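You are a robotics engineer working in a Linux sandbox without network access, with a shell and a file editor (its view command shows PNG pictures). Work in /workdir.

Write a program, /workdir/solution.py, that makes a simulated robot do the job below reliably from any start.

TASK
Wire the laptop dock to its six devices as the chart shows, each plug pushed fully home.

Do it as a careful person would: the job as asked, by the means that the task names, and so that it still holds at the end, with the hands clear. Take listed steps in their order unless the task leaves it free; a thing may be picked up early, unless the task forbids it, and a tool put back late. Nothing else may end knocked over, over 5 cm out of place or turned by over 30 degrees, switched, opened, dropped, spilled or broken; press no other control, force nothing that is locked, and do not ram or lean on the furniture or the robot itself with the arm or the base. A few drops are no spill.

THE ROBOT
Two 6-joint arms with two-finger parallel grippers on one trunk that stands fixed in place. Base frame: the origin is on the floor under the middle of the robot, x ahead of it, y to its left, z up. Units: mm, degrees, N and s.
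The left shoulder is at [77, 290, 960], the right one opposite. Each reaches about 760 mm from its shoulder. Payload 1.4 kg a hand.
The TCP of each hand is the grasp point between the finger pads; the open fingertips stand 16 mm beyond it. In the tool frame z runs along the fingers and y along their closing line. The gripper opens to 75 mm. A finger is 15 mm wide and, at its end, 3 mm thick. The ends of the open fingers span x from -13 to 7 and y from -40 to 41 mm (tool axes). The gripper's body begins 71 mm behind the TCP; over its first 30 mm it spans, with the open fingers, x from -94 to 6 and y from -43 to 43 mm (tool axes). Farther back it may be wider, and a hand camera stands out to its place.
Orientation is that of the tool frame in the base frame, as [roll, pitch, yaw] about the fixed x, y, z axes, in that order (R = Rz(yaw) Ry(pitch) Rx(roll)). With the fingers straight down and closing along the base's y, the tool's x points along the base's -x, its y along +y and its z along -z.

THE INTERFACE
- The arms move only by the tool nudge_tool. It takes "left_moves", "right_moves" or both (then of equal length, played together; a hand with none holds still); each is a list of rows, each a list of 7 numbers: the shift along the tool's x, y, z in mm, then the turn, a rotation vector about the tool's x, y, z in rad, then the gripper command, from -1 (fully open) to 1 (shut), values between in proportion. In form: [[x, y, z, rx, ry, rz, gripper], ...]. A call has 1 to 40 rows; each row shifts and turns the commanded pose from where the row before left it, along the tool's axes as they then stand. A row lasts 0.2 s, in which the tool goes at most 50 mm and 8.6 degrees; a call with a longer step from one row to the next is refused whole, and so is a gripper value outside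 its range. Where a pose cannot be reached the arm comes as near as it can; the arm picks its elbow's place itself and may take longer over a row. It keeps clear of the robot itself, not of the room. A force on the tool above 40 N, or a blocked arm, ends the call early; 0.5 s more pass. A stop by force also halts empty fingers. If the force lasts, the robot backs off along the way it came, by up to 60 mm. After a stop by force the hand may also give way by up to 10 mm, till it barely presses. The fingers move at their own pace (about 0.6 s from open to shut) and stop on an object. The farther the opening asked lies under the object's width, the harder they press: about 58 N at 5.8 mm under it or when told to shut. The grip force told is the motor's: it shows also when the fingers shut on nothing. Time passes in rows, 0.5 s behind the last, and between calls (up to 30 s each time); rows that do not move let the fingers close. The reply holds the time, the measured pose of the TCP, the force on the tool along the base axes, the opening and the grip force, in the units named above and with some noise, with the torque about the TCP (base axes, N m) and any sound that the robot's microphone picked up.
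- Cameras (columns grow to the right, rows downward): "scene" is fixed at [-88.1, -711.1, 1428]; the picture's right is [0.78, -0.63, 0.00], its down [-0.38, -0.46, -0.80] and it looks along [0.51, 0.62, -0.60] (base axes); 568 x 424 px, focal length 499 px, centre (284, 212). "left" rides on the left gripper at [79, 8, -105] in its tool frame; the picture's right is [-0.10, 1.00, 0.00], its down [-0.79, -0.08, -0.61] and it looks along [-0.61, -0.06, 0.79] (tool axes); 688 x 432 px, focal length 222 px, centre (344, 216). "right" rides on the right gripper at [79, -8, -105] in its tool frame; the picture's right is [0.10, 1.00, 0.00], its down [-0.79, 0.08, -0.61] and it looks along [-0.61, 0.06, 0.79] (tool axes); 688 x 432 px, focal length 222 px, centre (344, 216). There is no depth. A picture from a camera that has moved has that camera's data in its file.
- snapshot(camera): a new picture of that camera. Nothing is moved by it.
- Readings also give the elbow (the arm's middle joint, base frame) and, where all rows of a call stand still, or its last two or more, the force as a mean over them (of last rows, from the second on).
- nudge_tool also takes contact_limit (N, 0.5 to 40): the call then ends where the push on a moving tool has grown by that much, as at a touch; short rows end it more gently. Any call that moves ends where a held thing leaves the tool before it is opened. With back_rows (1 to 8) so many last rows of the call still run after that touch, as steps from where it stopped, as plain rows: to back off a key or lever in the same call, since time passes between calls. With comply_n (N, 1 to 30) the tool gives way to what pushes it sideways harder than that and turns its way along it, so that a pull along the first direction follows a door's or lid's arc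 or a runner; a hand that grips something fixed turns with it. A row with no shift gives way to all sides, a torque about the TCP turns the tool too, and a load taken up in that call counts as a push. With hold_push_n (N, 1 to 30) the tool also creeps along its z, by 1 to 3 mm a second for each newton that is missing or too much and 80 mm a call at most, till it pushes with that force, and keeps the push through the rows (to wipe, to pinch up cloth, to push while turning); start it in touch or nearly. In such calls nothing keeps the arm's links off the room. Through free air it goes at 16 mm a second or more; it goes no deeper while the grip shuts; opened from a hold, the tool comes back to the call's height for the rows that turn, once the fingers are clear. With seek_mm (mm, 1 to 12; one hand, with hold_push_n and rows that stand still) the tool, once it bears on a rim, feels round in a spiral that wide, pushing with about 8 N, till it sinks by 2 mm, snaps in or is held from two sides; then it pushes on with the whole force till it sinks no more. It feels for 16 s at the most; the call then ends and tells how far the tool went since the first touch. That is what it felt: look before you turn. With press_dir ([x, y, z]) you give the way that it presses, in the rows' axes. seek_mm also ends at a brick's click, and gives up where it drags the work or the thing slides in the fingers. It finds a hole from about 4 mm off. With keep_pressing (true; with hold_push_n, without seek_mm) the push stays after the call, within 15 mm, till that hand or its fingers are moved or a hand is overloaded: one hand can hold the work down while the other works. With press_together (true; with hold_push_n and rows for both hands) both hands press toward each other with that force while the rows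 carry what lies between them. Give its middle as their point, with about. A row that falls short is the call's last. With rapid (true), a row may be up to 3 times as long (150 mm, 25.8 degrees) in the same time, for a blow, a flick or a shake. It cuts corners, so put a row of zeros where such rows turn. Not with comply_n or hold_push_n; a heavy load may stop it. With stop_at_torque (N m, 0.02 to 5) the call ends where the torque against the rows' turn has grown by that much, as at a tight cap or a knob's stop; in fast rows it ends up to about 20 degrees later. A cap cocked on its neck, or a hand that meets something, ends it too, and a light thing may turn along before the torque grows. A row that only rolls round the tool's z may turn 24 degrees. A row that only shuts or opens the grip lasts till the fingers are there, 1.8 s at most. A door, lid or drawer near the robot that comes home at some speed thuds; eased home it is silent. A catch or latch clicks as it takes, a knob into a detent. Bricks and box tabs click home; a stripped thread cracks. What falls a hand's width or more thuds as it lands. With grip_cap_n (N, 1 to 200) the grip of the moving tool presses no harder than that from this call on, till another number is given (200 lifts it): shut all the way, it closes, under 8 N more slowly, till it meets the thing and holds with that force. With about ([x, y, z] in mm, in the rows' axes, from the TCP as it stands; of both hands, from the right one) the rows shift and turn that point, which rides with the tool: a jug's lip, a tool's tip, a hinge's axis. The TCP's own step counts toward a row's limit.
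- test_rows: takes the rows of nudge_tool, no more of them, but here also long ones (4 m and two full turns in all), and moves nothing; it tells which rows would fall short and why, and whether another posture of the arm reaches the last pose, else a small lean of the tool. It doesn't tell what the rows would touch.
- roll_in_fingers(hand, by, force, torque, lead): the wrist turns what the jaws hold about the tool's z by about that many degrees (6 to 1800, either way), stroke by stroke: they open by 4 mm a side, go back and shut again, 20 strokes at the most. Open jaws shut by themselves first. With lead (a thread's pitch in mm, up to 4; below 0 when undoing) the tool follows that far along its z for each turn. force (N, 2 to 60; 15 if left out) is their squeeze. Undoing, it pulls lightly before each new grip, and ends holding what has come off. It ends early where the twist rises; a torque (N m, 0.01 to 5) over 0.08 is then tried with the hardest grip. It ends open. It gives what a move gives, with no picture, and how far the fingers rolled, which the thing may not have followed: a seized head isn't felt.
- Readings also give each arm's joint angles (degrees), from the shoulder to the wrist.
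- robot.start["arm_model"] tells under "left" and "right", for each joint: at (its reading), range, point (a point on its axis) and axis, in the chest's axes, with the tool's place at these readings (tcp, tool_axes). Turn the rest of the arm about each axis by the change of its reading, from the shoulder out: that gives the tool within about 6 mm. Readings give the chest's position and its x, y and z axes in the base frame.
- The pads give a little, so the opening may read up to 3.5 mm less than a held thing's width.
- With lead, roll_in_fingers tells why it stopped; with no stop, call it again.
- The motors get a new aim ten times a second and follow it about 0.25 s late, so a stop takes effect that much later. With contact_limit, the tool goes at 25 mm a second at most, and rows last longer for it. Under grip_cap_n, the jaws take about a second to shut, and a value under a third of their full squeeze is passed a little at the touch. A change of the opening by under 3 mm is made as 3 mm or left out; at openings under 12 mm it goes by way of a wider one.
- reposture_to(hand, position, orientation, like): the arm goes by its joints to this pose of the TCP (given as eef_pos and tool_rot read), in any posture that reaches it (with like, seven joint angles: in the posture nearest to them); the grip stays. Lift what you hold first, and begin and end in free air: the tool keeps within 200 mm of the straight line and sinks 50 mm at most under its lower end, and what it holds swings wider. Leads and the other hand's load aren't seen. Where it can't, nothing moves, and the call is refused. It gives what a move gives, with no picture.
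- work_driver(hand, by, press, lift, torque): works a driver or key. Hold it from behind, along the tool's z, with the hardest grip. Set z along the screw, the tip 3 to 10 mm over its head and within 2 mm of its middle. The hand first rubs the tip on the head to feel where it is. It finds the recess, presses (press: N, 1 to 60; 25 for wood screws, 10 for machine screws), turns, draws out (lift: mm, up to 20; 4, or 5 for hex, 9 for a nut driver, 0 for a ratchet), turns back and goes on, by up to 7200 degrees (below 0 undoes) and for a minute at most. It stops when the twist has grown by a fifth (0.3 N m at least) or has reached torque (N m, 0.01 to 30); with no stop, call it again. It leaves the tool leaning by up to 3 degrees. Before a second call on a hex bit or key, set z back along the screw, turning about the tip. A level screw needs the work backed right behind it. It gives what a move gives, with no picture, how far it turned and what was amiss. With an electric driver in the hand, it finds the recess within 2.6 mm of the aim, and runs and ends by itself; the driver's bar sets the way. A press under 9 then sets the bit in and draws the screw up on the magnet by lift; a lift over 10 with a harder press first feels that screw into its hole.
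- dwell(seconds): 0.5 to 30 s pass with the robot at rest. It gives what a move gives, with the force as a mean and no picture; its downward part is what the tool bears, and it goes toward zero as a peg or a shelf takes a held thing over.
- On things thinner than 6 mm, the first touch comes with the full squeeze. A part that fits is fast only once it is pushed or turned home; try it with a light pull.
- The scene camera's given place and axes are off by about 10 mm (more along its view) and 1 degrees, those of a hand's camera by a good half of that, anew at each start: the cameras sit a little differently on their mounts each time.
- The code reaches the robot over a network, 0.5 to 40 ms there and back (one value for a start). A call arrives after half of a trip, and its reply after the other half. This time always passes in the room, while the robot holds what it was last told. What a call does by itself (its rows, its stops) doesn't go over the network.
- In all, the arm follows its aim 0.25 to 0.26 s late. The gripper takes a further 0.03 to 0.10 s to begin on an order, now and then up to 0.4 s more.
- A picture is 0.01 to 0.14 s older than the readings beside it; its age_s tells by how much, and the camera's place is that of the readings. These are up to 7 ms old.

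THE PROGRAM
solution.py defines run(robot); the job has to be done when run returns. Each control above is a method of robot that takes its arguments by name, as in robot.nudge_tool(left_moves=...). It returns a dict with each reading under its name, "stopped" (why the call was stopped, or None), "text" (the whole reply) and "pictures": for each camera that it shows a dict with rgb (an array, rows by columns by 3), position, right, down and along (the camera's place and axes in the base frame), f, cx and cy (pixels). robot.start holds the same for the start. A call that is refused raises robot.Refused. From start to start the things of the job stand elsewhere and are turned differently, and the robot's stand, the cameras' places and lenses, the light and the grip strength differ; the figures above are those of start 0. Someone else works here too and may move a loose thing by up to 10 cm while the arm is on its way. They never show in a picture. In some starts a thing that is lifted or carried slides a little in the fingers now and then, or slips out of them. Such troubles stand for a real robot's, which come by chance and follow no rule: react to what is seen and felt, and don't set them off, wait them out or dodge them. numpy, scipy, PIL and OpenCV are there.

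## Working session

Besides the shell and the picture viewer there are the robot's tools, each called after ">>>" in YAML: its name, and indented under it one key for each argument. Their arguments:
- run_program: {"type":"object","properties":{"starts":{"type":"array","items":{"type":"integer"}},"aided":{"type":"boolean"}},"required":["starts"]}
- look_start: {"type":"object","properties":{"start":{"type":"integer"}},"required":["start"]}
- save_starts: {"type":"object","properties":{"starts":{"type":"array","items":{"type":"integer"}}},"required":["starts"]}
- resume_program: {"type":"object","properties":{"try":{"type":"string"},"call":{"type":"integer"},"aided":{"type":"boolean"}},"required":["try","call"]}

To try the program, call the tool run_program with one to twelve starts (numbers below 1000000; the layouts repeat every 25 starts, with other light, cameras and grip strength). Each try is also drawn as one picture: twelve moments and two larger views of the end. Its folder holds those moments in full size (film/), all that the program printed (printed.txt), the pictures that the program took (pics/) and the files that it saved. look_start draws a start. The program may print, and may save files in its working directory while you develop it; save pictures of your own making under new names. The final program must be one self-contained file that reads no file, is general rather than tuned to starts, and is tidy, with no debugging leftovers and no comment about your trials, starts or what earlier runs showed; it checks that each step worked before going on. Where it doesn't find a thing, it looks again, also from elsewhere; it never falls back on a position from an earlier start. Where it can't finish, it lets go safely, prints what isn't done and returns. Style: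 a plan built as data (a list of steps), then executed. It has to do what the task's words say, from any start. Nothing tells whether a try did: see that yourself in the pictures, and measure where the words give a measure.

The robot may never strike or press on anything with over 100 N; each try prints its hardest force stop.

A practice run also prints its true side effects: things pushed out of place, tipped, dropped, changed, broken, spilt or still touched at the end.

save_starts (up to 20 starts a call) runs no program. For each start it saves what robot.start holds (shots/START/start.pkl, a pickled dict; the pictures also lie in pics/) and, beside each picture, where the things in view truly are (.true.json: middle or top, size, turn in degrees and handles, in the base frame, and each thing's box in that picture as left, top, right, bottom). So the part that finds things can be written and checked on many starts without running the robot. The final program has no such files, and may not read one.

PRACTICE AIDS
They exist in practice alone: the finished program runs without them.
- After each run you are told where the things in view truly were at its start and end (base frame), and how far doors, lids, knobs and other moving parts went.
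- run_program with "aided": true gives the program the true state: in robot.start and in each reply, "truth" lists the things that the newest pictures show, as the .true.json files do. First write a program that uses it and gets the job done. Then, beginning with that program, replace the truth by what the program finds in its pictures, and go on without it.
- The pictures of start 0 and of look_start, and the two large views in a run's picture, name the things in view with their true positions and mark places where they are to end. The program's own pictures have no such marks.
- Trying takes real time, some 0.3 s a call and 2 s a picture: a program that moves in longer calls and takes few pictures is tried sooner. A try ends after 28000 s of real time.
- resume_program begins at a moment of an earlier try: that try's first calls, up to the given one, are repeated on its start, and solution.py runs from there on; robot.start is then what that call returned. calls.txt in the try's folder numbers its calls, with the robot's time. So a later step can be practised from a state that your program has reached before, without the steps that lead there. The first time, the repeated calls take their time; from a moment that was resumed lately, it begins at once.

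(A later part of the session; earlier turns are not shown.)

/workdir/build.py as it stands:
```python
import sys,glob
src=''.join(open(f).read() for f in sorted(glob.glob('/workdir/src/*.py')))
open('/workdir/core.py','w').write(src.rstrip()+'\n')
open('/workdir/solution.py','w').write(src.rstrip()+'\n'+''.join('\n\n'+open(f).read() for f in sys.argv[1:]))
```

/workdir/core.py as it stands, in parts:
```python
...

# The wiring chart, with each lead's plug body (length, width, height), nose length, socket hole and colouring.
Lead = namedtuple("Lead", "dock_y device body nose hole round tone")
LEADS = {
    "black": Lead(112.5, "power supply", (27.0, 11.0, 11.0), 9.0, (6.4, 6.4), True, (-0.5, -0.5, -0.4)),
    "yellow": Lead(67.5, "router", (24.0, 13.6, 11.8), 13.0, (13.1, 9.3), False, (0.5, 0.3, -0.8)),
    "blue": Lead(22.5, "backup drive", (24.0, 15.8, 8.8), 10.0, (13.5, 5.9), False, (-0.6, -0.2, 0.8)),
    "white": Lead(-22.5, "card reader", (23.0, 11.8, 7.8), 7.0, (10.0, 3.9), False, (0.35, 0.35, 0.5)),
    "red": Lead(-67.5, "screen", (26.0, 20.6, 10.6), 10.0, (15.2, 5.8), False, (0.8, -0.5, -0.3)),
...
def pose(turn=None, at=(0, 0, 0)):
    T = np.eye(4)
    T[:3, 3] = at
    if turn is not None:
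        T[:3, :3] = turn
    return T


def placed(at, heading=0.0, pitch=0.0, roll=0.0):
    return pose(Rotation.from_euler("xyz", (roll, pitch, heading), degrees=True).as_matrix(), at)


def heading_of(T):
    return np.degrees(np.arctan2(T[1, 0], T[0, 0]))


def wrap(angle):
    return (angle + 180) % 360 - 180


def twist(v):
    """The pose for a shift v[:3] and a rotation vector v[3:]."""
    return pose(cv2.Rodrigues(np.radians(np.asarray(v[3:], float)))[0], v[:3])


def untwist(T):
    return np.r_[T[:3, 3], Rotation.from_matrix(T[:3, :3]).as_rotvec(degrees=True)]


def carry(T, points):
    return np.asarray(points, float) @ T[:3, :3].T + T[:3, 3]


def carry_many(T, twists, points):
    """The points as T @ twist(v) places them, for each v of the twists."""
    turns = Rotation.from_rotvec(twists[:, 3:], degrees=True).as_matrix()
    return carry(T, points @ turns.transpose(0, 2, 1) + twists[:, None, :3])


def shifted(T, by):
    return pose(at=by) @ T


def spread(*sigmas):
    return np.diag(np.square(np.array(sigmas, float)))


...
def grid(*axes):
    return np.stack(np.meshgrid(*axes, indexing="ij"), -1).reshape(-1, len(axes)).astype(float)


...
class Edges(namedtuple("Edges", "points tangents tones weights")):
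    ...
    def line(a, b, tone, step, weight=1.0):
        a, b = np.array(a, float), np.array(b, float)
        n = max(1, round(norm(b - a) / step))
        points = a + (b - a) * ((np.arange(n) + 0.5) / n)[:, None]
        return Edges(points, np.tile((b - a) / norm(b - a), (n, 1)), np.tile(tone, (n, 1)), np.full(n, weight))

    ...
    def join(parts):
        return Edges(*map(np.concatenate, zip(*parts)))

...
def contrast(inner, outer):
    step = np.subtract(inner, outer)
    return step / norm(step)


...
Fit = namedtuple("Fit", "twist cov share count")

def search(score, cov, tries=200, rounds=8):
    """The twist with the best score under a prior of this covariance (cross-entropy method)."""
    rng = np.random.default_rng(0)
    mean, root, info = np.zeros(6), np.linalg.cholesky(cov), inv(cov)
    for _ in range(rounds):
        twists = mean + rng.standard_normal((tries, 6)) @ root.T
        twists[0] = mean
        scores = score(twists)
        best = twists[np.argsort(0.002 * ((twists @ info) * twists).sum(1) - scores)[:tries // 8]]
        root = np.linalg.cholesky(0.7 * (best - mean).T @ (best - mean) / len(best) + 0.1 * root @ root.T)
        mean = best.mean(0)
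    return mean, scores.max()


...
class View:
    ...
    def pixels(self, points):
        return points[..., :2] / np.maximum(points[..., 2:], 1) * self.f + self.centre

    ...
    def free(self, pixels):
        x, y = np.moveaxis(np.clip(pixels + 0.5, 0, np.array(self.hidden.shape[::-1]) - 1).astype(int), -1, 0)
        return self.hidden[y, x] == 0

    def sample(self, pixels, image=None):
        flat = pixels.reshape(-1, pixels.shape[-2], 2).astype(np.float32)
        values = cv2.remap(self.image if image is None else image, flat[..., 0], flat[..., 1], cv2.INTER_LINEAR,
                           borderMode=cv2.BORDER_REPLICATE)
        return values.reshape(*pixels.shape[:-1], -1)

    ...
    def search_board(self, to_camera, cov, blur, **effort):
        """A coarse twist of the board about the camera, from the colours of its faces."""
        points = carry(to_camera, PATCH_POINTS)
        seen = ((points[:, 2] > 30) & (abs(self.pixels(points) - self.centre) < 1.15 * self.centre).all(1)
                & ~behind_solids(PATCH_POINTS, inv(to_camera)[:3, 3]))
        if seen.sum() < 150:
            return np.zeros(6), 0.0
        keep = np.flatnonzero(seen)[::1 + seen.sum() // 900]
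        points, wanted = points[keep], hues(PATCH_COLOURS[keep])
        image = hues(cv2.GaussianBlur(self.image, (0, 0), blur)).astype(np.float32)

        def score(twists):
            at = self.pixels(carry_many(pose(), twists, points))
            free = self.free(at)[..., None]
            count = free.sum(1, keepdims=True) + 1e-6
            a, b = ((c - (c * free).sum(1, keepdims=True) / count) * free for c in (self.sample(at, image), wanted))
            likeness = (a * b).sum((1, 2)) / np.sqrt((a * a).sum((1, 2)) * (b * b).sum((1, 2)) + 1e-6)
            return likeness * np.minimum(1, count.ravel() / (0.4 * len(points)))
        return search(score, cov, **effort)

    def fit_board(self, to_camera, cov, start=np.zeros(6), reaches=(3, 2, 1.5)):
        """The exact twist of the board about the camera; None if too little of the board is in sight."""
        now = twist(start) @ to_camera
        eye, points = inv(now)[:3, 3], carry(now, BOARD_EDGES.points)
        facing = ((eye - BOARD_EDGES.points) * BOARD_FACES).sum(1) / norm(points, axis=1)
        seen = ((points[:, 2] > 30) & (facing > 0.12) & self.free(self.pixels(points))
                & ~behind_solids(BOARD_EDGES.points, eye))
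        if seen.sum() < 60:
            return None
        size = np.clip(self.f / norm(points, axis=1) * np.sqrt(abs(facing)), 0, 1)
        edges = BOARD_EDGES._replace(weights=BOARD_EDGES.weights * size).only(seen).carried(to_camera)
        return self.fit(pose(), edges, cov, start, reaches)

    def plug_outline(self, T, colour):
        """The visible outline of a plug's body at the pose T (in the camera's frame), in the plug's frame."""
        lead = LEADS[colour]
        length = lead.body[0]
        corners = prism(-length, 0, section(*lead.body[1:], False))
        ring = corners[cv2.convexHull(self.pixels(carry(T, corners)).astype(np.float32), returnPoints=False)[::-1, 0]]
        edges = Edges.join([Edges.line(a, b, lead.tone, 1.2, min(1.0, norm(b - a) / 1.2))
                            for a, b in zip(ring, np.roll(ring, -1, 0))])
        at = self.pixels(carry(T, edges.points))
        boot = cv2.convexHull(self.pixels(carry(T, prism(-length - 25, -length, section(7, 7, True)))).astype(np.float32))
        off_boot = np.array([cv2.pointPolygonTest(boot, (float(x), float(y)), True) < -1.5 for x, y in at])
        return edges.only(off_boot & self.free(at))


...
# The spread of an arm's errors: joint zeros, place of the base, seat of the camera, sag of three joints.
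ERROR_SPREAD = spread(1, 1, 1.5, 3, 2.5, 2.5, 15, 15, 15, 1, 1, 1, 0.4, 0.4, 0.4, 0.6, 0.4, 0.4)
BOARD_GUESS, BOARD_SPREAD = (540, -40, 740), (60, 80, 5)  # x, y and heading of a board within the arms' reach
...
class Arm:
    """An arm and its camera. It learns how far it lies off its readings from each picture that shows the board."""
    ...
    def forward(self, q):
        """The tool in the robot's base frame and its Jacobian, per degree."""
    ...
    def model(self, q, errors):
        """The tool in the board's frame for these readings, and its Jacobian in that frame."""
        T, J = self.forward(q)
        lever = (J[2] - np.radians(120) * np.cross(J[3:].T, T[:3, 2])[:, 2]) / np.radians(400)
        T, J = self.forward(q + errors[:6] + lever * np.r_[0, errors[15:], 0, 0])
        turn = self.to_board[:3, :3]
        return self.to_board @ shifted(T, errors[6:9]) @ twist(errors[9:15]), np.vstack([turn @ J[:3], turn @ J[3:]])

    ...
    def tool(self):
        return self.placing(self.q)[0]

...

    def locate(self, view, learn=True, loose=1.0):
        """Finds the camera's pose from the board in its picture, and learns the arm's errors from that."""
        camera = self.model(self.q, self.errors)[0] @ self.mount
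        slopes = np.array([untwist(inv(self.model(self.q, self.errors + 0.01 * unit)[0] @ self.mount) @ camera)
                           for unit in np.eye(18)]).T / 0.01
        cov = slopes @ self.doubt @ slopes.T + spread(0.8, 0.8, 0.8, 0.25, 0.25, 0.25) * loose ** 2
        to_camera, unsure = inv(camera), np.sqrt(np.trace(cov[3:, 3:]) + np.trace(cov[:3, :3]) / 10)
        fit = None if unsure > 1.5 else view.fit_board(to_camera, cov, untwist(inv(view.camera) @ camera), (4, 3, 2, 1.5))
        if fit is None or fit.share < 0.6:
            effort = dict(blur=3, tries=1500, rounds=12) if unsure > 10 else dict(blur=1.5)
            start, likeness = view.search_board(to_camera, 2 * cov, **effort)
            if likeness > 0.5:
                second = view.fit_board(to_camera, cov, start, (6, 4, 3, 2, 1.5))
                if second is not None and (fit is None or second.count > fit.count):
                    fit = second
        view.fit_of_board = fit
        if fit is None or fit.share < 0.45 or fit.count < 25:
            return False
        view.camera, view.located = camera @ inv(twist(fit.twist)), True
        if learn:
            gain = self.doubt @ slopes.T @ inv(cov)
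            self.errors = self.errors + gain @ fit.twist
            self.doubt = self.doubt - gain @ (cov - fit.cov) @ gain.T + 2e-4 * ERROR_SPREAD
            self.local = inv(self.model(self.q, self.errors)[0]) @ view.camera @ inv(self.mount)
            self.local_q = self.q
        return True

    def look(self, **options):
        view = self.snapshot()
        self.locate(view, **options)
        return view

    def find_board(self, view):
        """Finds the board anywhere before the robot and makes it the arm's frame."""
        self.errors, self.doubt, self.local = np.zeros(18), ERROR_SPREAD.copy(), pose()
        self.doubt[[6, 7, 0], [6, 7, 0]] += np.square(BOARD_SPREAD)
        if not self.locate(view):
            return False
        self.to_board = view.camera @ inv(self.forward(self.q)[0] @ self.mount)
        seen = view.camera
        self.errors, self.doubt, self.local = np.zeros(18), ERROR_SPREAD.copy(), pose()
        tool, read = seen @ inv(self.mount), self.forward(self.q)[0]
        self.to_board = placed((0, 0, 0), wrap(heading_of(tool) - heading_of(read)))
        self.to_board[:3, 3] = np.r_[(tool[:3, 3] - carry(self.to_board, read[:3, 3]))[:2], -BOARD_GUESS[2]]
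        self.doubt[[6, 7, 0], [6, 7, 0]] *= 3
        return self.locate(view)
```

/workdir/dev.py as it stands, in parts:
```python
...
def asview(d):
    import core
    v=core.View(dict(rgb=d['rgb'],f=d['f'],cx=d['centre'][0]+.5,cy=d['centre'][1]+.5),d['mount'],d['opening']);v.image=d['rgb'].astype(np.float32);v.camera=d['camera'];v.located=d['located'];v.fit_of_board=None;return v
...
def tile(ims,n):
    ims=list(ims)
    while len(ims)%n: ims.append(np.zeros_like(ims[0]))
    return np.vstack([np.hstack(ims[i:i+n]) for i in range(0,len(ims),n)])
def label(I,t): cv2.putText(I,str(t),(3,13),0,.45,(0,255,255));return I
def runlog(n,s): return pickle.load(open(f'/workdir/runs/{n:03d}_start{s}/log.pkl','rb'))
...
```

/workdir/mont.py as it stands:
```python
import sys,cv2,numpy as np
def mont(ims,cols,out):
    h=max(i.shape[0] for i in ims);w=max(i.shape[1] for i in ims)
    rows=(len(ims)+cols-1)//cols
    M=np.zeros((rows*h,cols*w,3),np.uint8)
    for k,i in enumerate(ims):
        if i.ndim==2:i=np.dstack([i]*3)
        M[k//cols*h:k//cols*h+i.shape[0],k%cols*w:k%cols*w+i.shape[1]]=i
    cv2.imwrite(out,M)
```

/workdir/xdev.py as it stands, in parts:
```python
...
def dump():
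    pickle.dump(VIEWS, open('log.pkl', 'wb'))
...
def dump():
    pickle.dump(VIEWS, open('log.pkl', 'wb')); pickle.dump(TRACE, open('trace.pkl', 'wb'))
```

View /workdir/v/a.png

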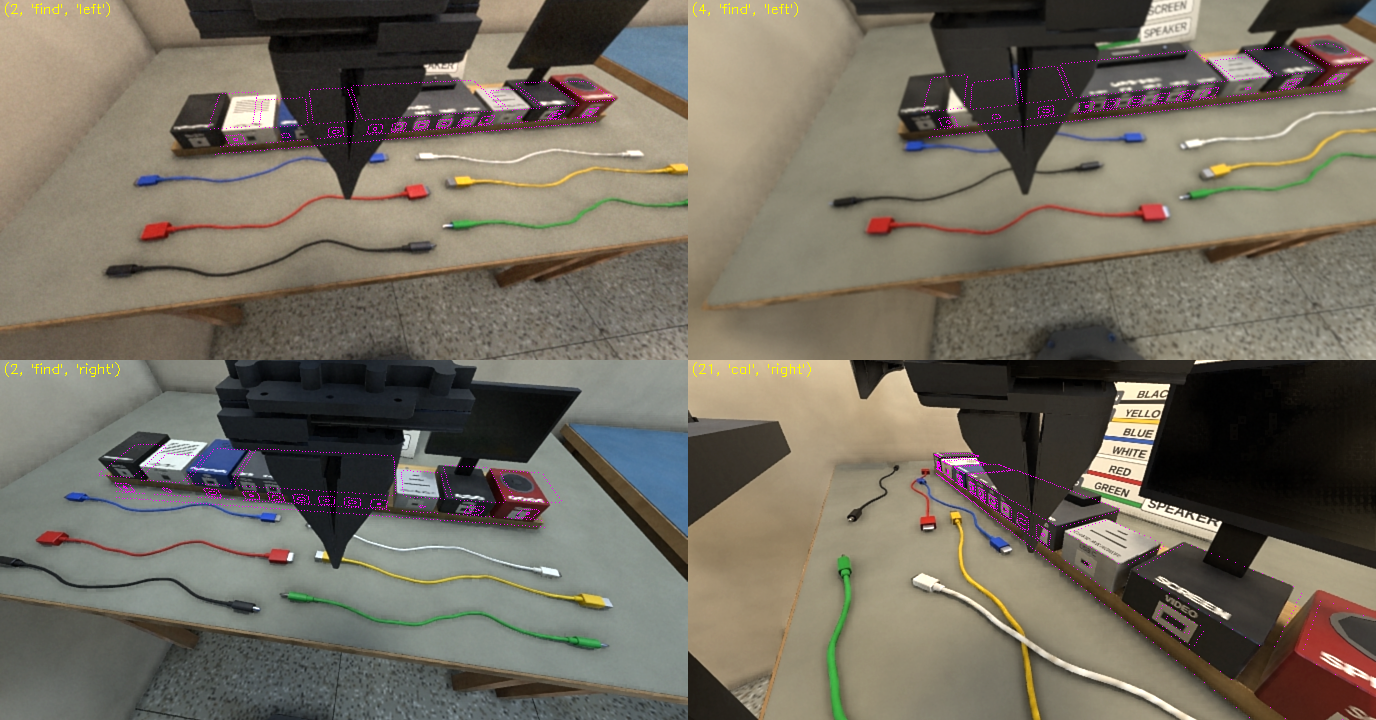

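```bash
cd /workdir && python3 - <<'E'
s=open('src/b_view.py').read()
s=s.replace('''def search(score, cov, tries=200, rounds=8):
    """The twist with the best score under a prior of this covariance (cross-entropy method)."""
    rng = np.random.default_rng(0)
''','''def search(score, cov, tries=200, rounds=8, seed=0):
    """The twist with the best score under a prior of this covariance (cross-entropy method)."""
    rng = np.random.default_rng(seed)
''')
s=s.replace("0.7 * (best - mean).T @ (best - mean) / len(best) + 0.1 * root @ root.T)","0.9 * (best - mean).T @ (best - mean) / len(best) + 0.15 * root @ root.T)")
s=s.replace("keep = np.flatnonzero(seen)[::1 + seen.sum() // 900]","keep = np.flatnonzero(seen)[::1 + seen.sum() // 600]")
open('src/b_view.py','w').write(s)
s=open('src/c_arm.py').read()
a=s.index("    def locate(self");b=s.index("    def look(self")
s=s[:a]+'''    def locate(self, view, least=0.62):
        """Finds the camera's pose from the board in its picture, and learns the arm's errors from that."""
        camera = self.model(self.q, self.errors)[0] @ self.mount
        slopes = np.array([untwist(inv(self.model(self.q, self.errors + 0.01 * unit)[0] @ self.mount) @ camera)
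                           for unit in np.eye(18)]).T / 0.01
        cov = slopes @ self.doubt @ slopes.T + spread(0.8, 0.8, 0.8, 0.25, 0.25, 0.25)
        to_camera, lost = inv(camera), np.trace(cov[:3, :3]) > 30 ** 2
        fit = view.fit_board(to_camera, cov, untwist(inv(view.camera) @ camera), (4, 3, 2, 1.5))
        for seed in range(6 if lost else 2):
            if fit.share > 0.8 or not (lost or fit.count):
                break
            start, _ = view.search_board(to_camera, 2 * cov + spread(2, 2, 2, 0.6, 0.6, 0.6), 3 if lost else 1.5,
                                         tries=600 if lost else 200, rounds=22 if lost else 10, seed=seed)
            fit = max(fit, view.fit_board(to_camera, cov, start, (6, 4, 3, 2, 1.5)), key=lambda f: f.count * f.share)
        view.fit_of_board = fit
        if fit.share < least or fit.count < 25:
            return False
        view.camera, view.located = camera @ inv(twist(fit.twist)), True
        gain = self.doubt @ slopes.T @ inv(cov)
        self.errors = self.errors + gain @ fit.twist
        self.doubt = self.doubt - gain @ (cov - fit.cov) @ gain.T + 2e-4 * ERROR_SPREAD
        self.local = inv(self.model(self.q, self.errors)[0]) @ view.camera @ inv(self.mount)
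        self.local_q = self.q
        return True

'''+s[b:]
a=s.index("    def find_board(self")
s=s[:a]+'''    def forget(self):
        self.errors, self.doubt, self.local = np.zeros(18), ERROR_SPREAD.copy(), pose()

    def find_board(self, view):
        """Finds the board anywhere before the robot and makes it the arm's frame."""
        self.forget()
        self.doubt[[6, 7, 0], [6, 7, 0]] += np.square(BOARD_SPREAD)
        if not self.locate(view, least=0.8):
            return False
        seen, read = view.camera @ inv(self.mount), self.forward(self.q)[0]
        self.to_board = placed((0, 0, -BOARD_GUESS[2]), wrap(heading_of(seen) - heading_of(read)))
        self.to_board[:2, 3] = (seen[:3, 3] - carry(self.to_board, read[:3, 3]))[:2]
        self.forget()
        self.doubt[[6, 7, 0], [6, 7, 0]] *= 3
        return self.locate(view, least=0.8)


'''
s=s.replace("ERROR_SPREAD = spread(1, 1, 1.5, 3, 2.5, 2.5,","ERROR_SPREAD = spread(1, 1, 1.5, 3.5, 2.5, 2.5,")
open('src/c_arm.py','w').write(s)
s=open('src/b_view.py').read()
s=s.replace('''"""The exact twist of the board about the camera; None if too little of the board is in sight."""''','''"""The exact twist of the board about the camera."""''').replace('''        if seen.sum() < 60:
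            return None
''','''        if seen.sum() < 60:
            return Fit(start, cov, 0.0, 0.0)
''')
open('src/b_view.py','w').write(s)
E
python3 build.py; cat > t3.py <<'E'
from dev import *
from core import *
import time,sys
class Rb: pass
OUT={}
for s in (1,2,3,4,5,6,7,8,10,17,21,24):
    r=Rb();r.start=pickle.load(open(f'shots/{s}/start.pkl','rb'));arms={k:Arm(r,k) for k in ('left','right')};o=[];D=runlog(10,s)
    for d in D:
        A=arms[d['side']];A.mount=d['mount'];A.q=d['q'];v=asview(d);v.camera=A.tool@A.mount;t=time.process_time()
        ok=A.find_board(v) if d['tag']=='find' else A.locate(v)
        o.append('%s%.2f%s'%('| ' if d['tag']=='find' else '',v.fit_of_board.share,'(%.1fs)'%(time.process_time()-t) if d['tag']=='find' else ''));d['camera']=v.camera;d['to_board']=A.to_board
    print(s,' '.join(o));OUT[s]=D
pickle.dump(OUT,open('survey.pkl','wb'))
E
python3 t3.py
```

```text
1 | 0.96(1.0s) 0.97 0.95 0.93 0.96 0.95 | 0.93(1.0s) 0.93 0.89 0.96
2 | 0.44(5.4s) 0.96 0.88 0.93 0.90 0.88 | 0.31(5.4s) 0.96 0.87 0.92 0.96 0.93
3 | 0.93(1.0s) 0.95 0.96 0.92 0.95 0.95 | 0.96(3.9s) 0.94 0.98 0.97 0.95 0.96
4 | 0.67(5.8s) 0.94 0.88 0.88 0.88 0.92 | 0.90(1.0s) 0.92 0.90 0.95 0.91 0.90
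5 | 0.95(1.0s) 0.95 0.92 0.92 0.95 0.92 | 0.92(1.0s) 0.94 0.93 0.96 0.93 0.93
6 | 0.85(1.0s) 0.94 0.94 0.89 0.86 0.85 | 0.94(1.0s) 0.94 0.94 0.96 0.95
7 | 0.94(1.0s) 0.96 0.95 0.92 0.94 0.94 | 0.90(1.1s) 0.91 0.88 0.92 0.89 0.89
8 | 0.91(1.0s) 0.96 0.94 0.95 0.92 0.90 | 0.90(1.0s) 0.92 0.89 0.98 0.89 0.90
10 | 0.90(1.1s) 0.86 0.95 0.86 0.90 0.92 | 0.95(1.0s) 0.95 0.91 0.91 0.95 0.93
17 | 0.92(1.0s) 0.97 0.89 0.95 0.93 0.95 | 0.93(1.1s) 0.93 0.86 0.94 0.93 0.92
21 | 0.94(1.1s) 0.97 0.93 0.95 0.94 0.93 | 0.94(1.1s) 0.95 0.86 0.93 0.93 0.91
24 | 0.94(1.1s) 0.94 0.94 0.91 0.94 0.91 | 0.96(1.1s) 0.94 0.94 0.95 0.96 0.94
```

```bash
cd /workdir && cat > f1.py <<'E'
from dev import *
from core import *
S=pickle.load(open('survey.pkl','rb'))
XS=np.arange(0,-400,-1.);YS=np.arange(680,-680,-1.)
def top(v,z=4):
    P=grid(XS,YS,[z]);C=carry(inv(v.camera),P);u=v.pixels(C).reshape(len(XS),len(YS),2)
    dist=norm(C,axis=1);res=(v.f/np.maximum(C[:,2],1)*np.sqrt((v.camera[2,3]-z)/dist*dist/np.maximum(C[:,2],1))).reshape(u.shape[:2])
    ok=v.free(u)&(C[:,2]>20).reshape(u.shape[:2])
    return v.sample(u),ok,res
ims=[]
for s in (3,5,10,21):
    best=np.zeros((len(XS),len(YS)));M=np.zeros(best.shape+(3,))
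    for d in S[s]:
        if d['tag']!='survey': continue
        I,ok,res=top(asview(d));c=d['camera'][:3,3];w=ok/np.hypot(np.hypot(*np.meshgrid(YS-c[1],XS-c[0])),c[2]);m=w>best;M[m]=I[m];best[m]=w[m]
    ims.append(label(cv2.resize(np.clip(M[...,::-1]*1.2,0,255).astype(np.uint8),None,fx=.7,fy=.7,interpolation=cv2.INTER_AREA),(s,inv(d['to_board'])[:2,3])))
cv2.imwrite('v/a.png',tile(ims,1))
E
python3 f1.py
```

```text
(no output)
```

View /workdir/v/a.png

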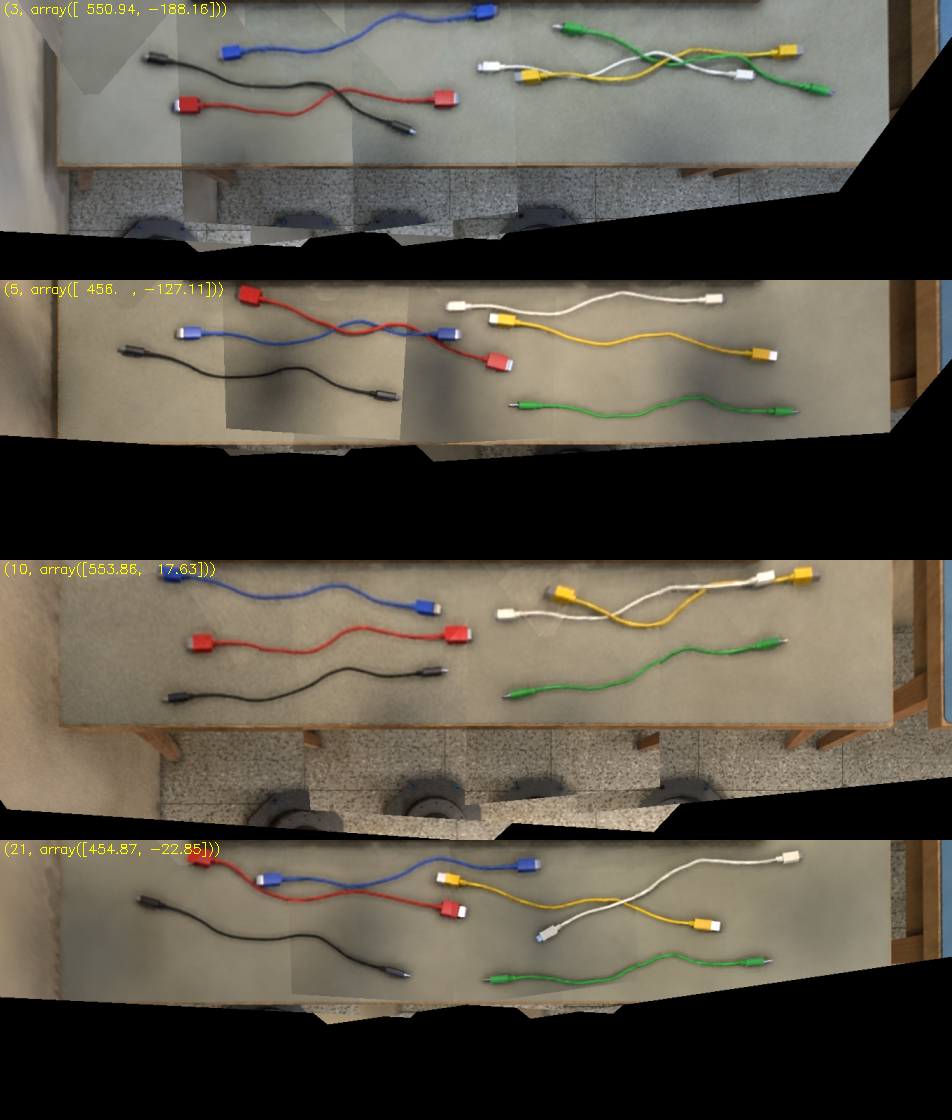

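```bash
cd /workdir && cat > f2.py <<'E'
from dev import *
from core import *
S=pickle.load(open('survey.pkl','rb'))
XS=np.arange(0,-230,-1.);YS=np.arange(590,-590,-1.)
def top(v,z=5):
    P=grid(XS,YS,[z]);C=carry(inv(v.camera),P);u=v.pixels(C).reshape(len(XS),len(YS),2)
    ok=v.free(u)&(C[:,2]>20).reshape(u.shape[:2]);I=v.sample(u)
    small=np.clip(I[::3,::3],0,255).astype(np.uint8);bg=cv2.medianBlur(small,17).astype(np.float32)
    bg=cv2.resize(cv2.GaussianBlur(bg,(0,0),2),I.shape[1::-1])
    return np.log((I+8)/(bg+8)),ok
acc={}
for s in S:
    T=[t for d in S[s] if d['tag']=='survey' for t in d['truth']]
    B=inv(S[s][-1]['to_board'])
    for d in S[s]:
        if d['tag']!='survey': continue
        L,ok=top(asview(d));c=d['camera'][:3,3];Lb=cv2.GaussianBlur(L,(0,0),2.5)
        for t in d['truth']:
            if 'plug' not in t['name']: continue
            p=carry(inv(B),t['centre']);col=t['name'].split()[0]
            if abs(p[1]-c[1])>200: continue
            i,j=int(-p[0]),int(590-p[1]);W=Lb[max(0,i-18):i+18,max(0,j-22):j+22];sc=(W@np.array(LEADS[col].tone))*ok[max(0,i-18):i+18,max(0,j-22):j+22]
            if sc.size: acc.setdefault(col,[]).append(W.reshape(-1,3)[sc.argmax()])
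        g=Lb@np.array((-.7,1,-.35))*ok*(abs(YS-c[1])<200)
        if g.max()>.5: acc.setdefault('green',[]).append(Lb.reshape(-1,3)[g.argmax()])
for k,a in acc.items():
    a=np.array(a);print(k,len(a),np.percentile(a,10,axis=0),np.median(a,0),np.percentile(a,90,axis=0))
E
python3 f2.py
```

```text
black 38 [-1.18 -1.16 -1.11] [-0.93 -0.91 -0.81] [-0.71 -0.66 -0.49]
blue 37 [-0.93 -0.5  -0.06] [-0.67 -0.32  0.39] [-0.04 -0.04  0.48]
red 35 [-0.13 -1.05 -1.05] [ 0.09 -0.7  -0.68] [ 0.36 -0.45 -0.31]
yellow 24 [-0.04 -0.18 -1.08] [ 0.22  0.05 -0.81] [ 0.51  0.34 -0.3 ]
white 29 [-0.06 -0.03 -0.01] [0.53 0.54 0.61] [0.66 0.67 0.73]
green 23 [-0.87 -0.13 -0.66] [-0.75  0.   -0.5 ] [-0.67  0.07 -0.4 ]
```

```bash
cd /workdir && python3 - <<'E'
s=open('src/a_geometry.py').read()
a=s.index("# The wiring chart");b=s.index("DARK = ")
s=s[:a]+'''# The wiring chart, with each lead's plug body (length, width, height), nose length, socket hole, and its tint:
# the logarithm of its colour over the table's.
Lead = namedtuple("Lead", "dock_y device body nose hole round tint")
LEADS = {
    "black": Lead(112.5, "power supply", (27.0, 11.0, 11.0), 9.0, (6.4, 6.4), True, (-0.9, -0.9, -0.8)),
    "yellow": Lead(67.5, "router", (24.0, 13.6, 11.8), 13.0, (13.1, 9.3), False, (0.4, 0.2, -0.9)),
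    "blue": Lead(22.5, "backup drive", (24.0, 15.8, 8.8), 10.0, (13.5, 5.9), False, (-0.75, -0.35, 0.4)),
    "white": Lead(-22.5, "card reader", (23.0, 11.8, 7.8), 7.0, (10.0, 3.9), False, (0.55, 0.55, 0.6)),
    "red": Lead(-67.5, "screen", (26.0, 20.6, 10.6), 10.0, (15.2, 5.8), False, (0.2, -0.85, -0.8)),
    "green": Lead(-112.5, "speaker", (23.5, 10.0, 10.0), 14.0, (4.3, 4.3), True, (-0.77, 0.03, -0.5)),
}
TABLE_DEPTH, TABLE_HALF_WIDTH = 228, 590
'''+s[b:]
open('src/a_geometry.py','w').write(s)
s=open('src/b_view.py').read()
s=s.replace("Edges.line(a, b, lead.tone, 1.2,","Edges.line(a, b, contrast(lead.tint, 0), 1.2,")
s=s.rstrip()+'''


class TableMap:
    """The table before the board as seen from above, a pixel a millimetre: where each lead's colour shows."""

    XS, YS = -np.arange(TABLE_DEPTH), np.arange(-TABLE_HALF_WIDTH, TABLE_HALF_WIDTH)

    def __init__(self, views):
        points, shape = grid(self.XS, self.YS, [6]), (len(self.XS), len(self.YS))
        total, weights = 0, 1e-9
        for view in views:
            seen = carry(inv(view.camera), points).reshape(*shape, 3)
            pixels = view.pixels(seen)
            free = (view.free(pixels) & (seen[..., 2] > 20)).astype(np.uint8)
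            image = view.sample(pixels)
            fill = np.where(free[..., None], image, np.median(image[free > 0], axis=0))
            table = cv2.medianBlur(np.clip(fill[::3, ::3], 0, 255).astype(np.uint8), 19).astype(np.float32)
            table = cv2.resize(cv2.GaussianBlur(table, (0, 0), 2), shape[::-1])
            weight = np.minimum(cv2.distanceTransform(free, cv2.DIST_L2, 3) / 15, 1) * (250 / norm(seen, axis=2)) ** 12
            total = total + np.log((image + 8) / (table + 8)) * weight[..., None]
            weights = weights + weight
        tints = total / weights[..., None]
        self.shows = {colour: self.likeness(tints, np.array(lead.tint)) for colour, lead in LEADS.items()}

    @staticmethod
    def likeness(tints, tint):
        light = tints.mean(-1)
        chroma, wanted = tints - light[..., None], tint - tint.mean()
        strength = norm(chroma, axis=-1) + 1e-6
        if norm(wanted) < 0.2:
            amount, match = light / tint.mean(), 2 - strength / 0.16
        else:
            amount = chroma @ wanted / (wanted @ wanted)
            match = (amount * norm(wanted) / strength - 0.65) / 0.2
        return (np.clip((amount - 0.15) / 0.4, 0, 1) * np.clip(match, 0, 1)).astype(np.float32)

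    def at(self, image, points):
        rows, columns = (np.float32(a).reshape(-1, points.shape[-2]) for a in (-points[..., 0], points[..., 1] - self.YS[0]))
        return cv2.remap(image, columns, rows, cv2.INTER_LINEAR).reshape(points.shape[:-1])

    def plugs(self, colour):
        """The likeliest poses of this colour's plugs on the table, with their scores, the best first."""
        lead, shows = LEADS[colour], self.shows[colour]
        length, width, height = lead.body
        across = np.linspace(-1, 1, 5)
        zones = [(grid(np.linspace(1 - length, -1, 9), across * (width / 2 - 1), [0]), 1.0),
                 (grid(np.linspace(-length, 0, 9), (-width / 2 - 3.5, width / 2 + 3.5), [0]), -0.6),
                 (grid(-length - np.linspace(4, 12, 4), (-7.5, 7.5), [0]), -0.25),
                 (grid(-length - np.linspace(2, 26, 9), across[1:-1] * 2, [0]), 0.4),
                 (grid(np.linspace(3, lead.nose + 14, 7), across * (width / 2 - 1), [0]), -0.5)]
        probes = np.vstack([zone for zone, _ in zones]) + (length / 2, 0, 0)
        weights = np.concatenate([np.full(len(zone), weight / len(zone)) for zone, weight in zones])

        def best(middle, trials):
            twists = np.c_[trials[:, :2] + middle[:2], np.zeros((len(trials), 3)), trials[:, 2] + middle[5]]
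            scores = self.at(shows, carry_many(pose(), twists, probes)) @ weights
            return twists[scores.argmax()], scores.max()

        mass, found = cv2.GaussianBlur(shows, (0, 0), width / 2.5), []
        for _ in range(8):
            row, column = np.unravel_index(mass.argmax(), mass.shape)
            cv2.circle(mass, (int(column), int(row)), 18, 0, -1)
            middle, _ = best(np.r_[-row, self.YS[column], 0, 0, 0, 0], grid(*[range(-8, 9, 2)] * 2, range(0, 360, 12)))
            middle, score = best(middle, grid(*[np.arange(-2, 2.1, 0.7)] * 2, range(-10, 11, 2)))
            found.append((score, shifted(twist(middle), (0, 0, height / 2)) @ pose(at=(length / 2, 0, 0))))
        distinct = []
        for score, plug in sorted(found, key=lambda pair: -pair[0]):
            if all(norm(carry(inv(other) @ plug, (-length / 2, 0, 0)) + (length / 2, 0, 0)) > 16 for _, other in distinct):
                distinct.append((score, plug))
        return distinct


'''
open('src/b_view.py','w').write(s)
E
python3 build.py; cat >> dev.py <<'E'
COL=dict(black=(0,0,0),yellow=(0,200,230),blue=(255,60,0),white=(255,255,255),red=(0,0,255),green=(0,170,0))
def mapimg(M,plugs=(),k=.8):
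    import core
    I=np.full(M.shows['red'].shape+(3,),140.)
    for c,F in M.shows.items(): I=I*(1-F[...,None])+F[...,None]*COL[c]
    I=np.ascontiguousarray(I[:,::-1]).astype(np.uint8)
    for c,P,t in plugs:
        L,W,H=core.LEADS[c].body;X=core.carry(P,[(0,W/2,0),(-L,W/2,0),(-L,-W/2,0),(0,-W/2,0),(12,0,0)]);u=np.c_[M.YS[-1]-X[:,1],-X[:,0]]
        cv2.polylines(I,[np.rint(u*4).astype(np.int32)],True,(255,0,255),1,cv2.LINE_AA,2);cv2.putText(I,t,(int(u[1,0]),int(u[1,1]+24)),0,.45,COL[c])
    return cv2.resize(I,None,fx=k,fy=k,interpolation=cv2.INTER_AREA)
E
cat > f3.py <<'E'
from dev import *
from core import *
import time
S=pickle.load(open('survey.pkl','rb'));ims=[]
for s in S:
    t=time.process_time();M=TableMap([asview(d) for d in S[s] if d['tag'] in('survey',)]);t1=time.process_time();o=[];pl=[]
    for c in LEADS:
        F=M.plugs(c);o.append(c[:3]+' '+' '.join('%.2f'%f[0] for f in F[:3]));pl+=[(c,P,'%.2f'%sc) for sc,P in F[:2]]
    print(s,' | '.join(o),'%.1f %.1f'%(t1-t,time.process_time()-t1))
    if s in(3,6,10,17,21,24): ims.append(label(mapimg(M,pl),s))
cv2.imwrite('v/a.png',tile(ims,1))
E
python3 f3.py
```

```text
1 bla 1.14 0.94 0.88 | yel 1.33 0.82 0.75 | blu 1.35 1.33 0.80 | whi 1.30 0.77 0.71 | red 1.38 1.35 0.65 | gre 1.38 0.89 0.88 0.3 0.5
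2 bla 1.16 1.14 1.10 | yel 1.28 1.20 0.80 | blu 1.29 1.26 0.74 | whi 1.38 1.36 0.80 | red 1.37 1.35 0.63 | gre 1.40 1.40 0.92 0.4 0.5
3 bla 1.13 1.08 1.02 | yel 1.23 1.18 0.87 | blu 1.32 1.05 0.76 | whi 1.39 1.30 0.79 | red 1.38 1.37 0.65 | gre 1.35 1.20 1.11 0.4 0.5
4 bla 1.10 1.04 0.97 | yel 1.25 1.19 0.77 | blu 1.23 1.16 0.62 | whi 1.39 1.36 0.80 | red 1.37 1.34 0.65 | gre 1.39 1.39 0.91 0.4 0.5
5 bla 1.18 1.12 0.80 | yel 1.38 1.21 0.78 | blu 1.39 1.37 0.74 | whi 1.40 1.33 0.65 | red 1.38 1.36 0.66 | gre 1.40 1.40 0.89 0.3 0.5
6 bla 1.19 1.17 1.02 | yel 1.13 0.95 0.77 | blu 1.37 1.36 0.72 | whi 1.37 1.33 0.69 | red 1.37 1.34 0.64 | gre 1.40 1.00 0.94 0.3 0.5
7 bla 1.07 0.99 0.82 | yel 1.22 1.20 0.79 | blu 1.39 1.36 0.74 | whi 1.40 1.08 0.93 | red 1.38 1.36 0.64 | gre 1.40 1.40 0.91 0.4 0.5
8 bla 1.17 1.15 0.63 | yel 1.37 1.34 0.82 | blu 1.39 1.37 0.71 | whi 1.38 1.34 0.61 | red 1.39 1.31 0.62 | gre 1.40 1.39 0.93 0.4 0.5
10 bla 1.20 0.97 0.92 | yel 1.10 1.01 0.85 | blu 1.29 1.11 0.73 | whi 1.40 1.37 0.88 | red 1.28 1.24 | gre 1.40 1.38 0.97 0.4 0.5
17 bla 1.24 1.15 0.93 | yel 1.24 1.03 0.91 | blu 1.32 1.30 0.76 | whi 1.39 1.38 0.88 | red 1.30 1.26 0.71 | gre 1.39 1.32 1.06 0.4 0.5
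21 bla 1.20 0.98 0.95 | yel 1.38 1.34 0.81 | blu 1.39 1.38 0.72 | whi 1.39 1.36 0.52 | red 1.38 1.29 0.67 | gre 1.40 1.40 0.87 0.3 0.5
24 bla 1.17 1.00 0.85 | yel 1.33 1.31 0.78 | blu 1.38 1.38 0.75 | whi 1.40 1.37 0.84 | red 1.38 1.30 0.56 | gre 1.40 1.40 0.90 0.3 0.5
```

View /workdir/v/a.png

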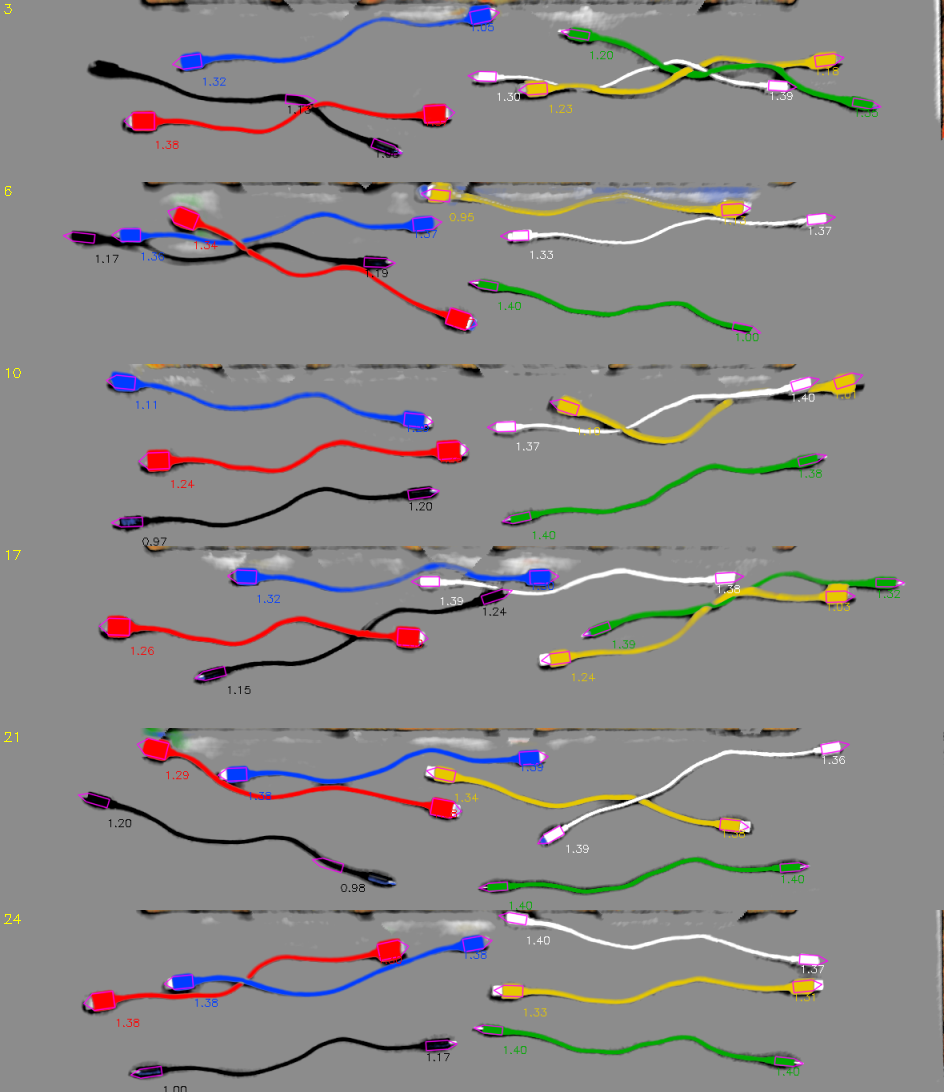

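```bash
cd /workdir && python3 - <<'E'
s=open('src/b_view.py').read()
a=s.index("            image = view.sample(pixels)\n");b=s.index("    def at(self")
s=s[:a]+'''            weight = np.minimum(cv2.distanceTransform(free, cv2.DIST_L2, 3) / 15, 1) * (250 / norm(seen, axis=2)) ** 12
            total = total + self.tints(np.log(view.sample(pixels) + 8), free) * weight[..., None]
            weights = weights + weight
        tints = total / weights[..., None]
        self.shows = {colour: self.likeness(tints, np.array(lead.tint)) for colour, lead in LEADS.items()}
        coloured = cv2.dilate(np.max([self.shows[c] for c in LEADS if c != "black"], axis=0), np.ones((5, 5)))
        self.shows["black"] *= 1 - coloured * np.clip(2 + 2 * tints.mean(-1), 0, 1)

    @staticmethod
    def tints(image, free):
        """A logarithmic picture less the bare table with its soft shadows."""
        small, free = (cv2.resize(a, None, fx=0.5, fy=0.5, interpolation=cv2.INTER_AREA) for a in (image, np.float32(free)))
        table = np.median(small[free > 0], axis=0)
        for (wide, deep), leeway in (((30, 14), 0.5), ((14, 6), 0.3), ((9, 3), 0.2), ((6, 2), 0.15)):
            odd = cv2.dilate(norm(small - table, axis=2), np.ones((3, 3)))
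            bare = (free / (1 + (odd / leeway) ** 4))[..., None]
            sums = cv2.GaussianBlur(np.dstack([small * bare, bare]), (0, 0), wide, sigmaY=deep)
            table = (sums[..., :3] + 0.02 * table) / (sums[..., 3:] + 0.02)
        return image - cv2.resize(table, image.shape[1::-1])

    @staticmethod
    def likeness(tints, tint):
        light = tints.mean(-1)
        chroma, wanted = tints - light[..., None], tint - tint.mean()
        strength = norm(chroma, axis=-1) + 1e-6
        if norm(wanted) < 0.2:
            amount, match = light / tint.mean() - 0.1, 2.5 - strength / 0.16
        else:
            amount = chroma @ wanted / (wanted @ wanted)
            match = (amount * norm(wanted) / strength - 0.65) / 0.2
        return (np.clip((amount - 0.2) / 0.45, 0, 1) * np.clip(match, 0, 1)).astype(np.float32)

'''+s[b:]
s=s.replace('''                 (grid(-length - np.linspace(2, 26, 9), across[1:-1] * 2, [0]), 0.4),
                 (grid(np.linspace(3, lead.nose + 14, 7), across * (width / 2 - 1), [0]), -0.5)]
        probes = np.vstack([zone for zone, _ in zones]) + (length / 2, 0, 0)
        weights = np.concatenate([np.full(len(zone), weight / len(zone)) for zone, weight in zones])
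''','''                 (grid(np.linspace(2.5, 5, 2), across * (width / 2 - 1), [0]), -0.3)]
        # The cable crosses each line behind the plug somewhere, and no line before it.
        lines = np.r_[-length - np.array([3, 9, 16, 24]), lead.nose + np.array([4, 10, 17, 25])]
        probes = np.vstack([grid(lines, np.linspace(-7.5, 7.5, 7), [0])] + [zone for zone, _ in zones]) + (length / 2, 0, 0)
        weights = np.concatenate([np.full(len(zone), weight / len(zone)) for zone, weight in zones])
''').replace('''            scores = self.at(shows, carry_many(pose(), twists, probes)) @ weights
''','''            values = self.at(shows, carry_many(pose(), twists, probes))
            scores = values[:, 56:] @ weights + values[:, :56].reshape(-1, 8, 7).max(2) @ np.repeat([0.1, -0.14], 4)
''')
open('src/b_view.py','w').write(s)
E
python3 build.py; python3 f3.py
```

```text
1 bla 1.27 0.86 0.80 | yel 1.33 0.72 0.69 | blu 1.33 1.29 0.74 | whi 1.35 0.72 0.71 | red 1.38 1.17 0.59 | gre 1.37 0.89 0.83 0.4 0.6
2 bla 0.82 0.77 0.74 | yel 1.32 1.24 0.71 | blu 1.28 1.25 0.67 | whi 1.36 1.34 0.69 | red 1.36 1.32 | gre 1.40 1.39 0.85 0.5 0.6
3 bla 1.13 0.97 0.93 | yel 1.23 1.20 0.84 | blu 1.32 1.03 0.68 | whi 1.36 1.27 0.71 | red 1.36 1.36 0.61 | gre 1.36 1.18 1.01 0.5 0.6
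4 bla 1.25 1.23 1.09 | yel 1.23 1.16 0.65 | blu 1.19 0.99 0.78 | whi 1.34 1.33 0.67 | red 1.36 1.32 0.60 | gre 1.39 1.38 0.84 0.5 0.5
5 bla 1.13 0.91 0.83 | yel 1.38 1.26 0.71 | blu 1.38 1.37 0.71 | whi 1.40 1.31 0.73 | red 1.36 1.16 | gre 1.39 1.39 0.85 0.5 0.6
6 bla 1.37 1.19 1.07 | yel 1.01 0.95 0.71 | blu 1.33 1.32 0.62 | whi 1.36 1.27 0.69 | red 1.36 1.23 | gre 1.39 0.95 0.87 0.4 0.6
7 bla 1.03 0.86 0.82 | yel 1.24 1.18 0.66 | blu 1.39 1.31 0.68 | whi 1.36 0.78 0.76 | red 1.37 1.26 0.63 | gre 1.39 1.38 0.84 0.5 0.6
8 bla 0.73 0.69 0.68 | yel 1.35 1.32 0.73 | blu 1.38 1.34 0.68 | whi 1.38 1.34 0.60 | red 1.37 1.09 0.60 | gre 1.39 1.38 0.86 0.5 0.5
10 bla 1.22 1.19 0.77 | yel 1.10 1.03 0.78 | blu 1.33 1.09 0.69 | whi 1.39 1.37 0.76 | red 1.29 1.24 | gre 1.39 1.38 0.88 0.5 0.6
17 bla 1.24 1.13 0.67 | yel 1.23 0.99 0.75 | blu 1.21 1.18 0.66 | whi 1.38 1.38 0.77 | red 1.29 1.28 0.65 | gre 1.37 1.34 0.86 0.5 0.6
21 bla 1.31 1.16 0.76 | yel 1.34 1.31 0.76 | blu 1.38 1.36 0.68 | whi 1.38 1.33 0.72 | red 1.38 1.17 | gre 1.39 1.39 0.84 0.5 0.6
24 bla 1.26 0.99 0.99 | yel 1.32 1.29 0.68 | blu 1.38 1.35 0.70 | whi 1.31 1.30 0.70 | red 1.37 1.25 | gre 1.39 1.39 0.83 0.5 0.6
```

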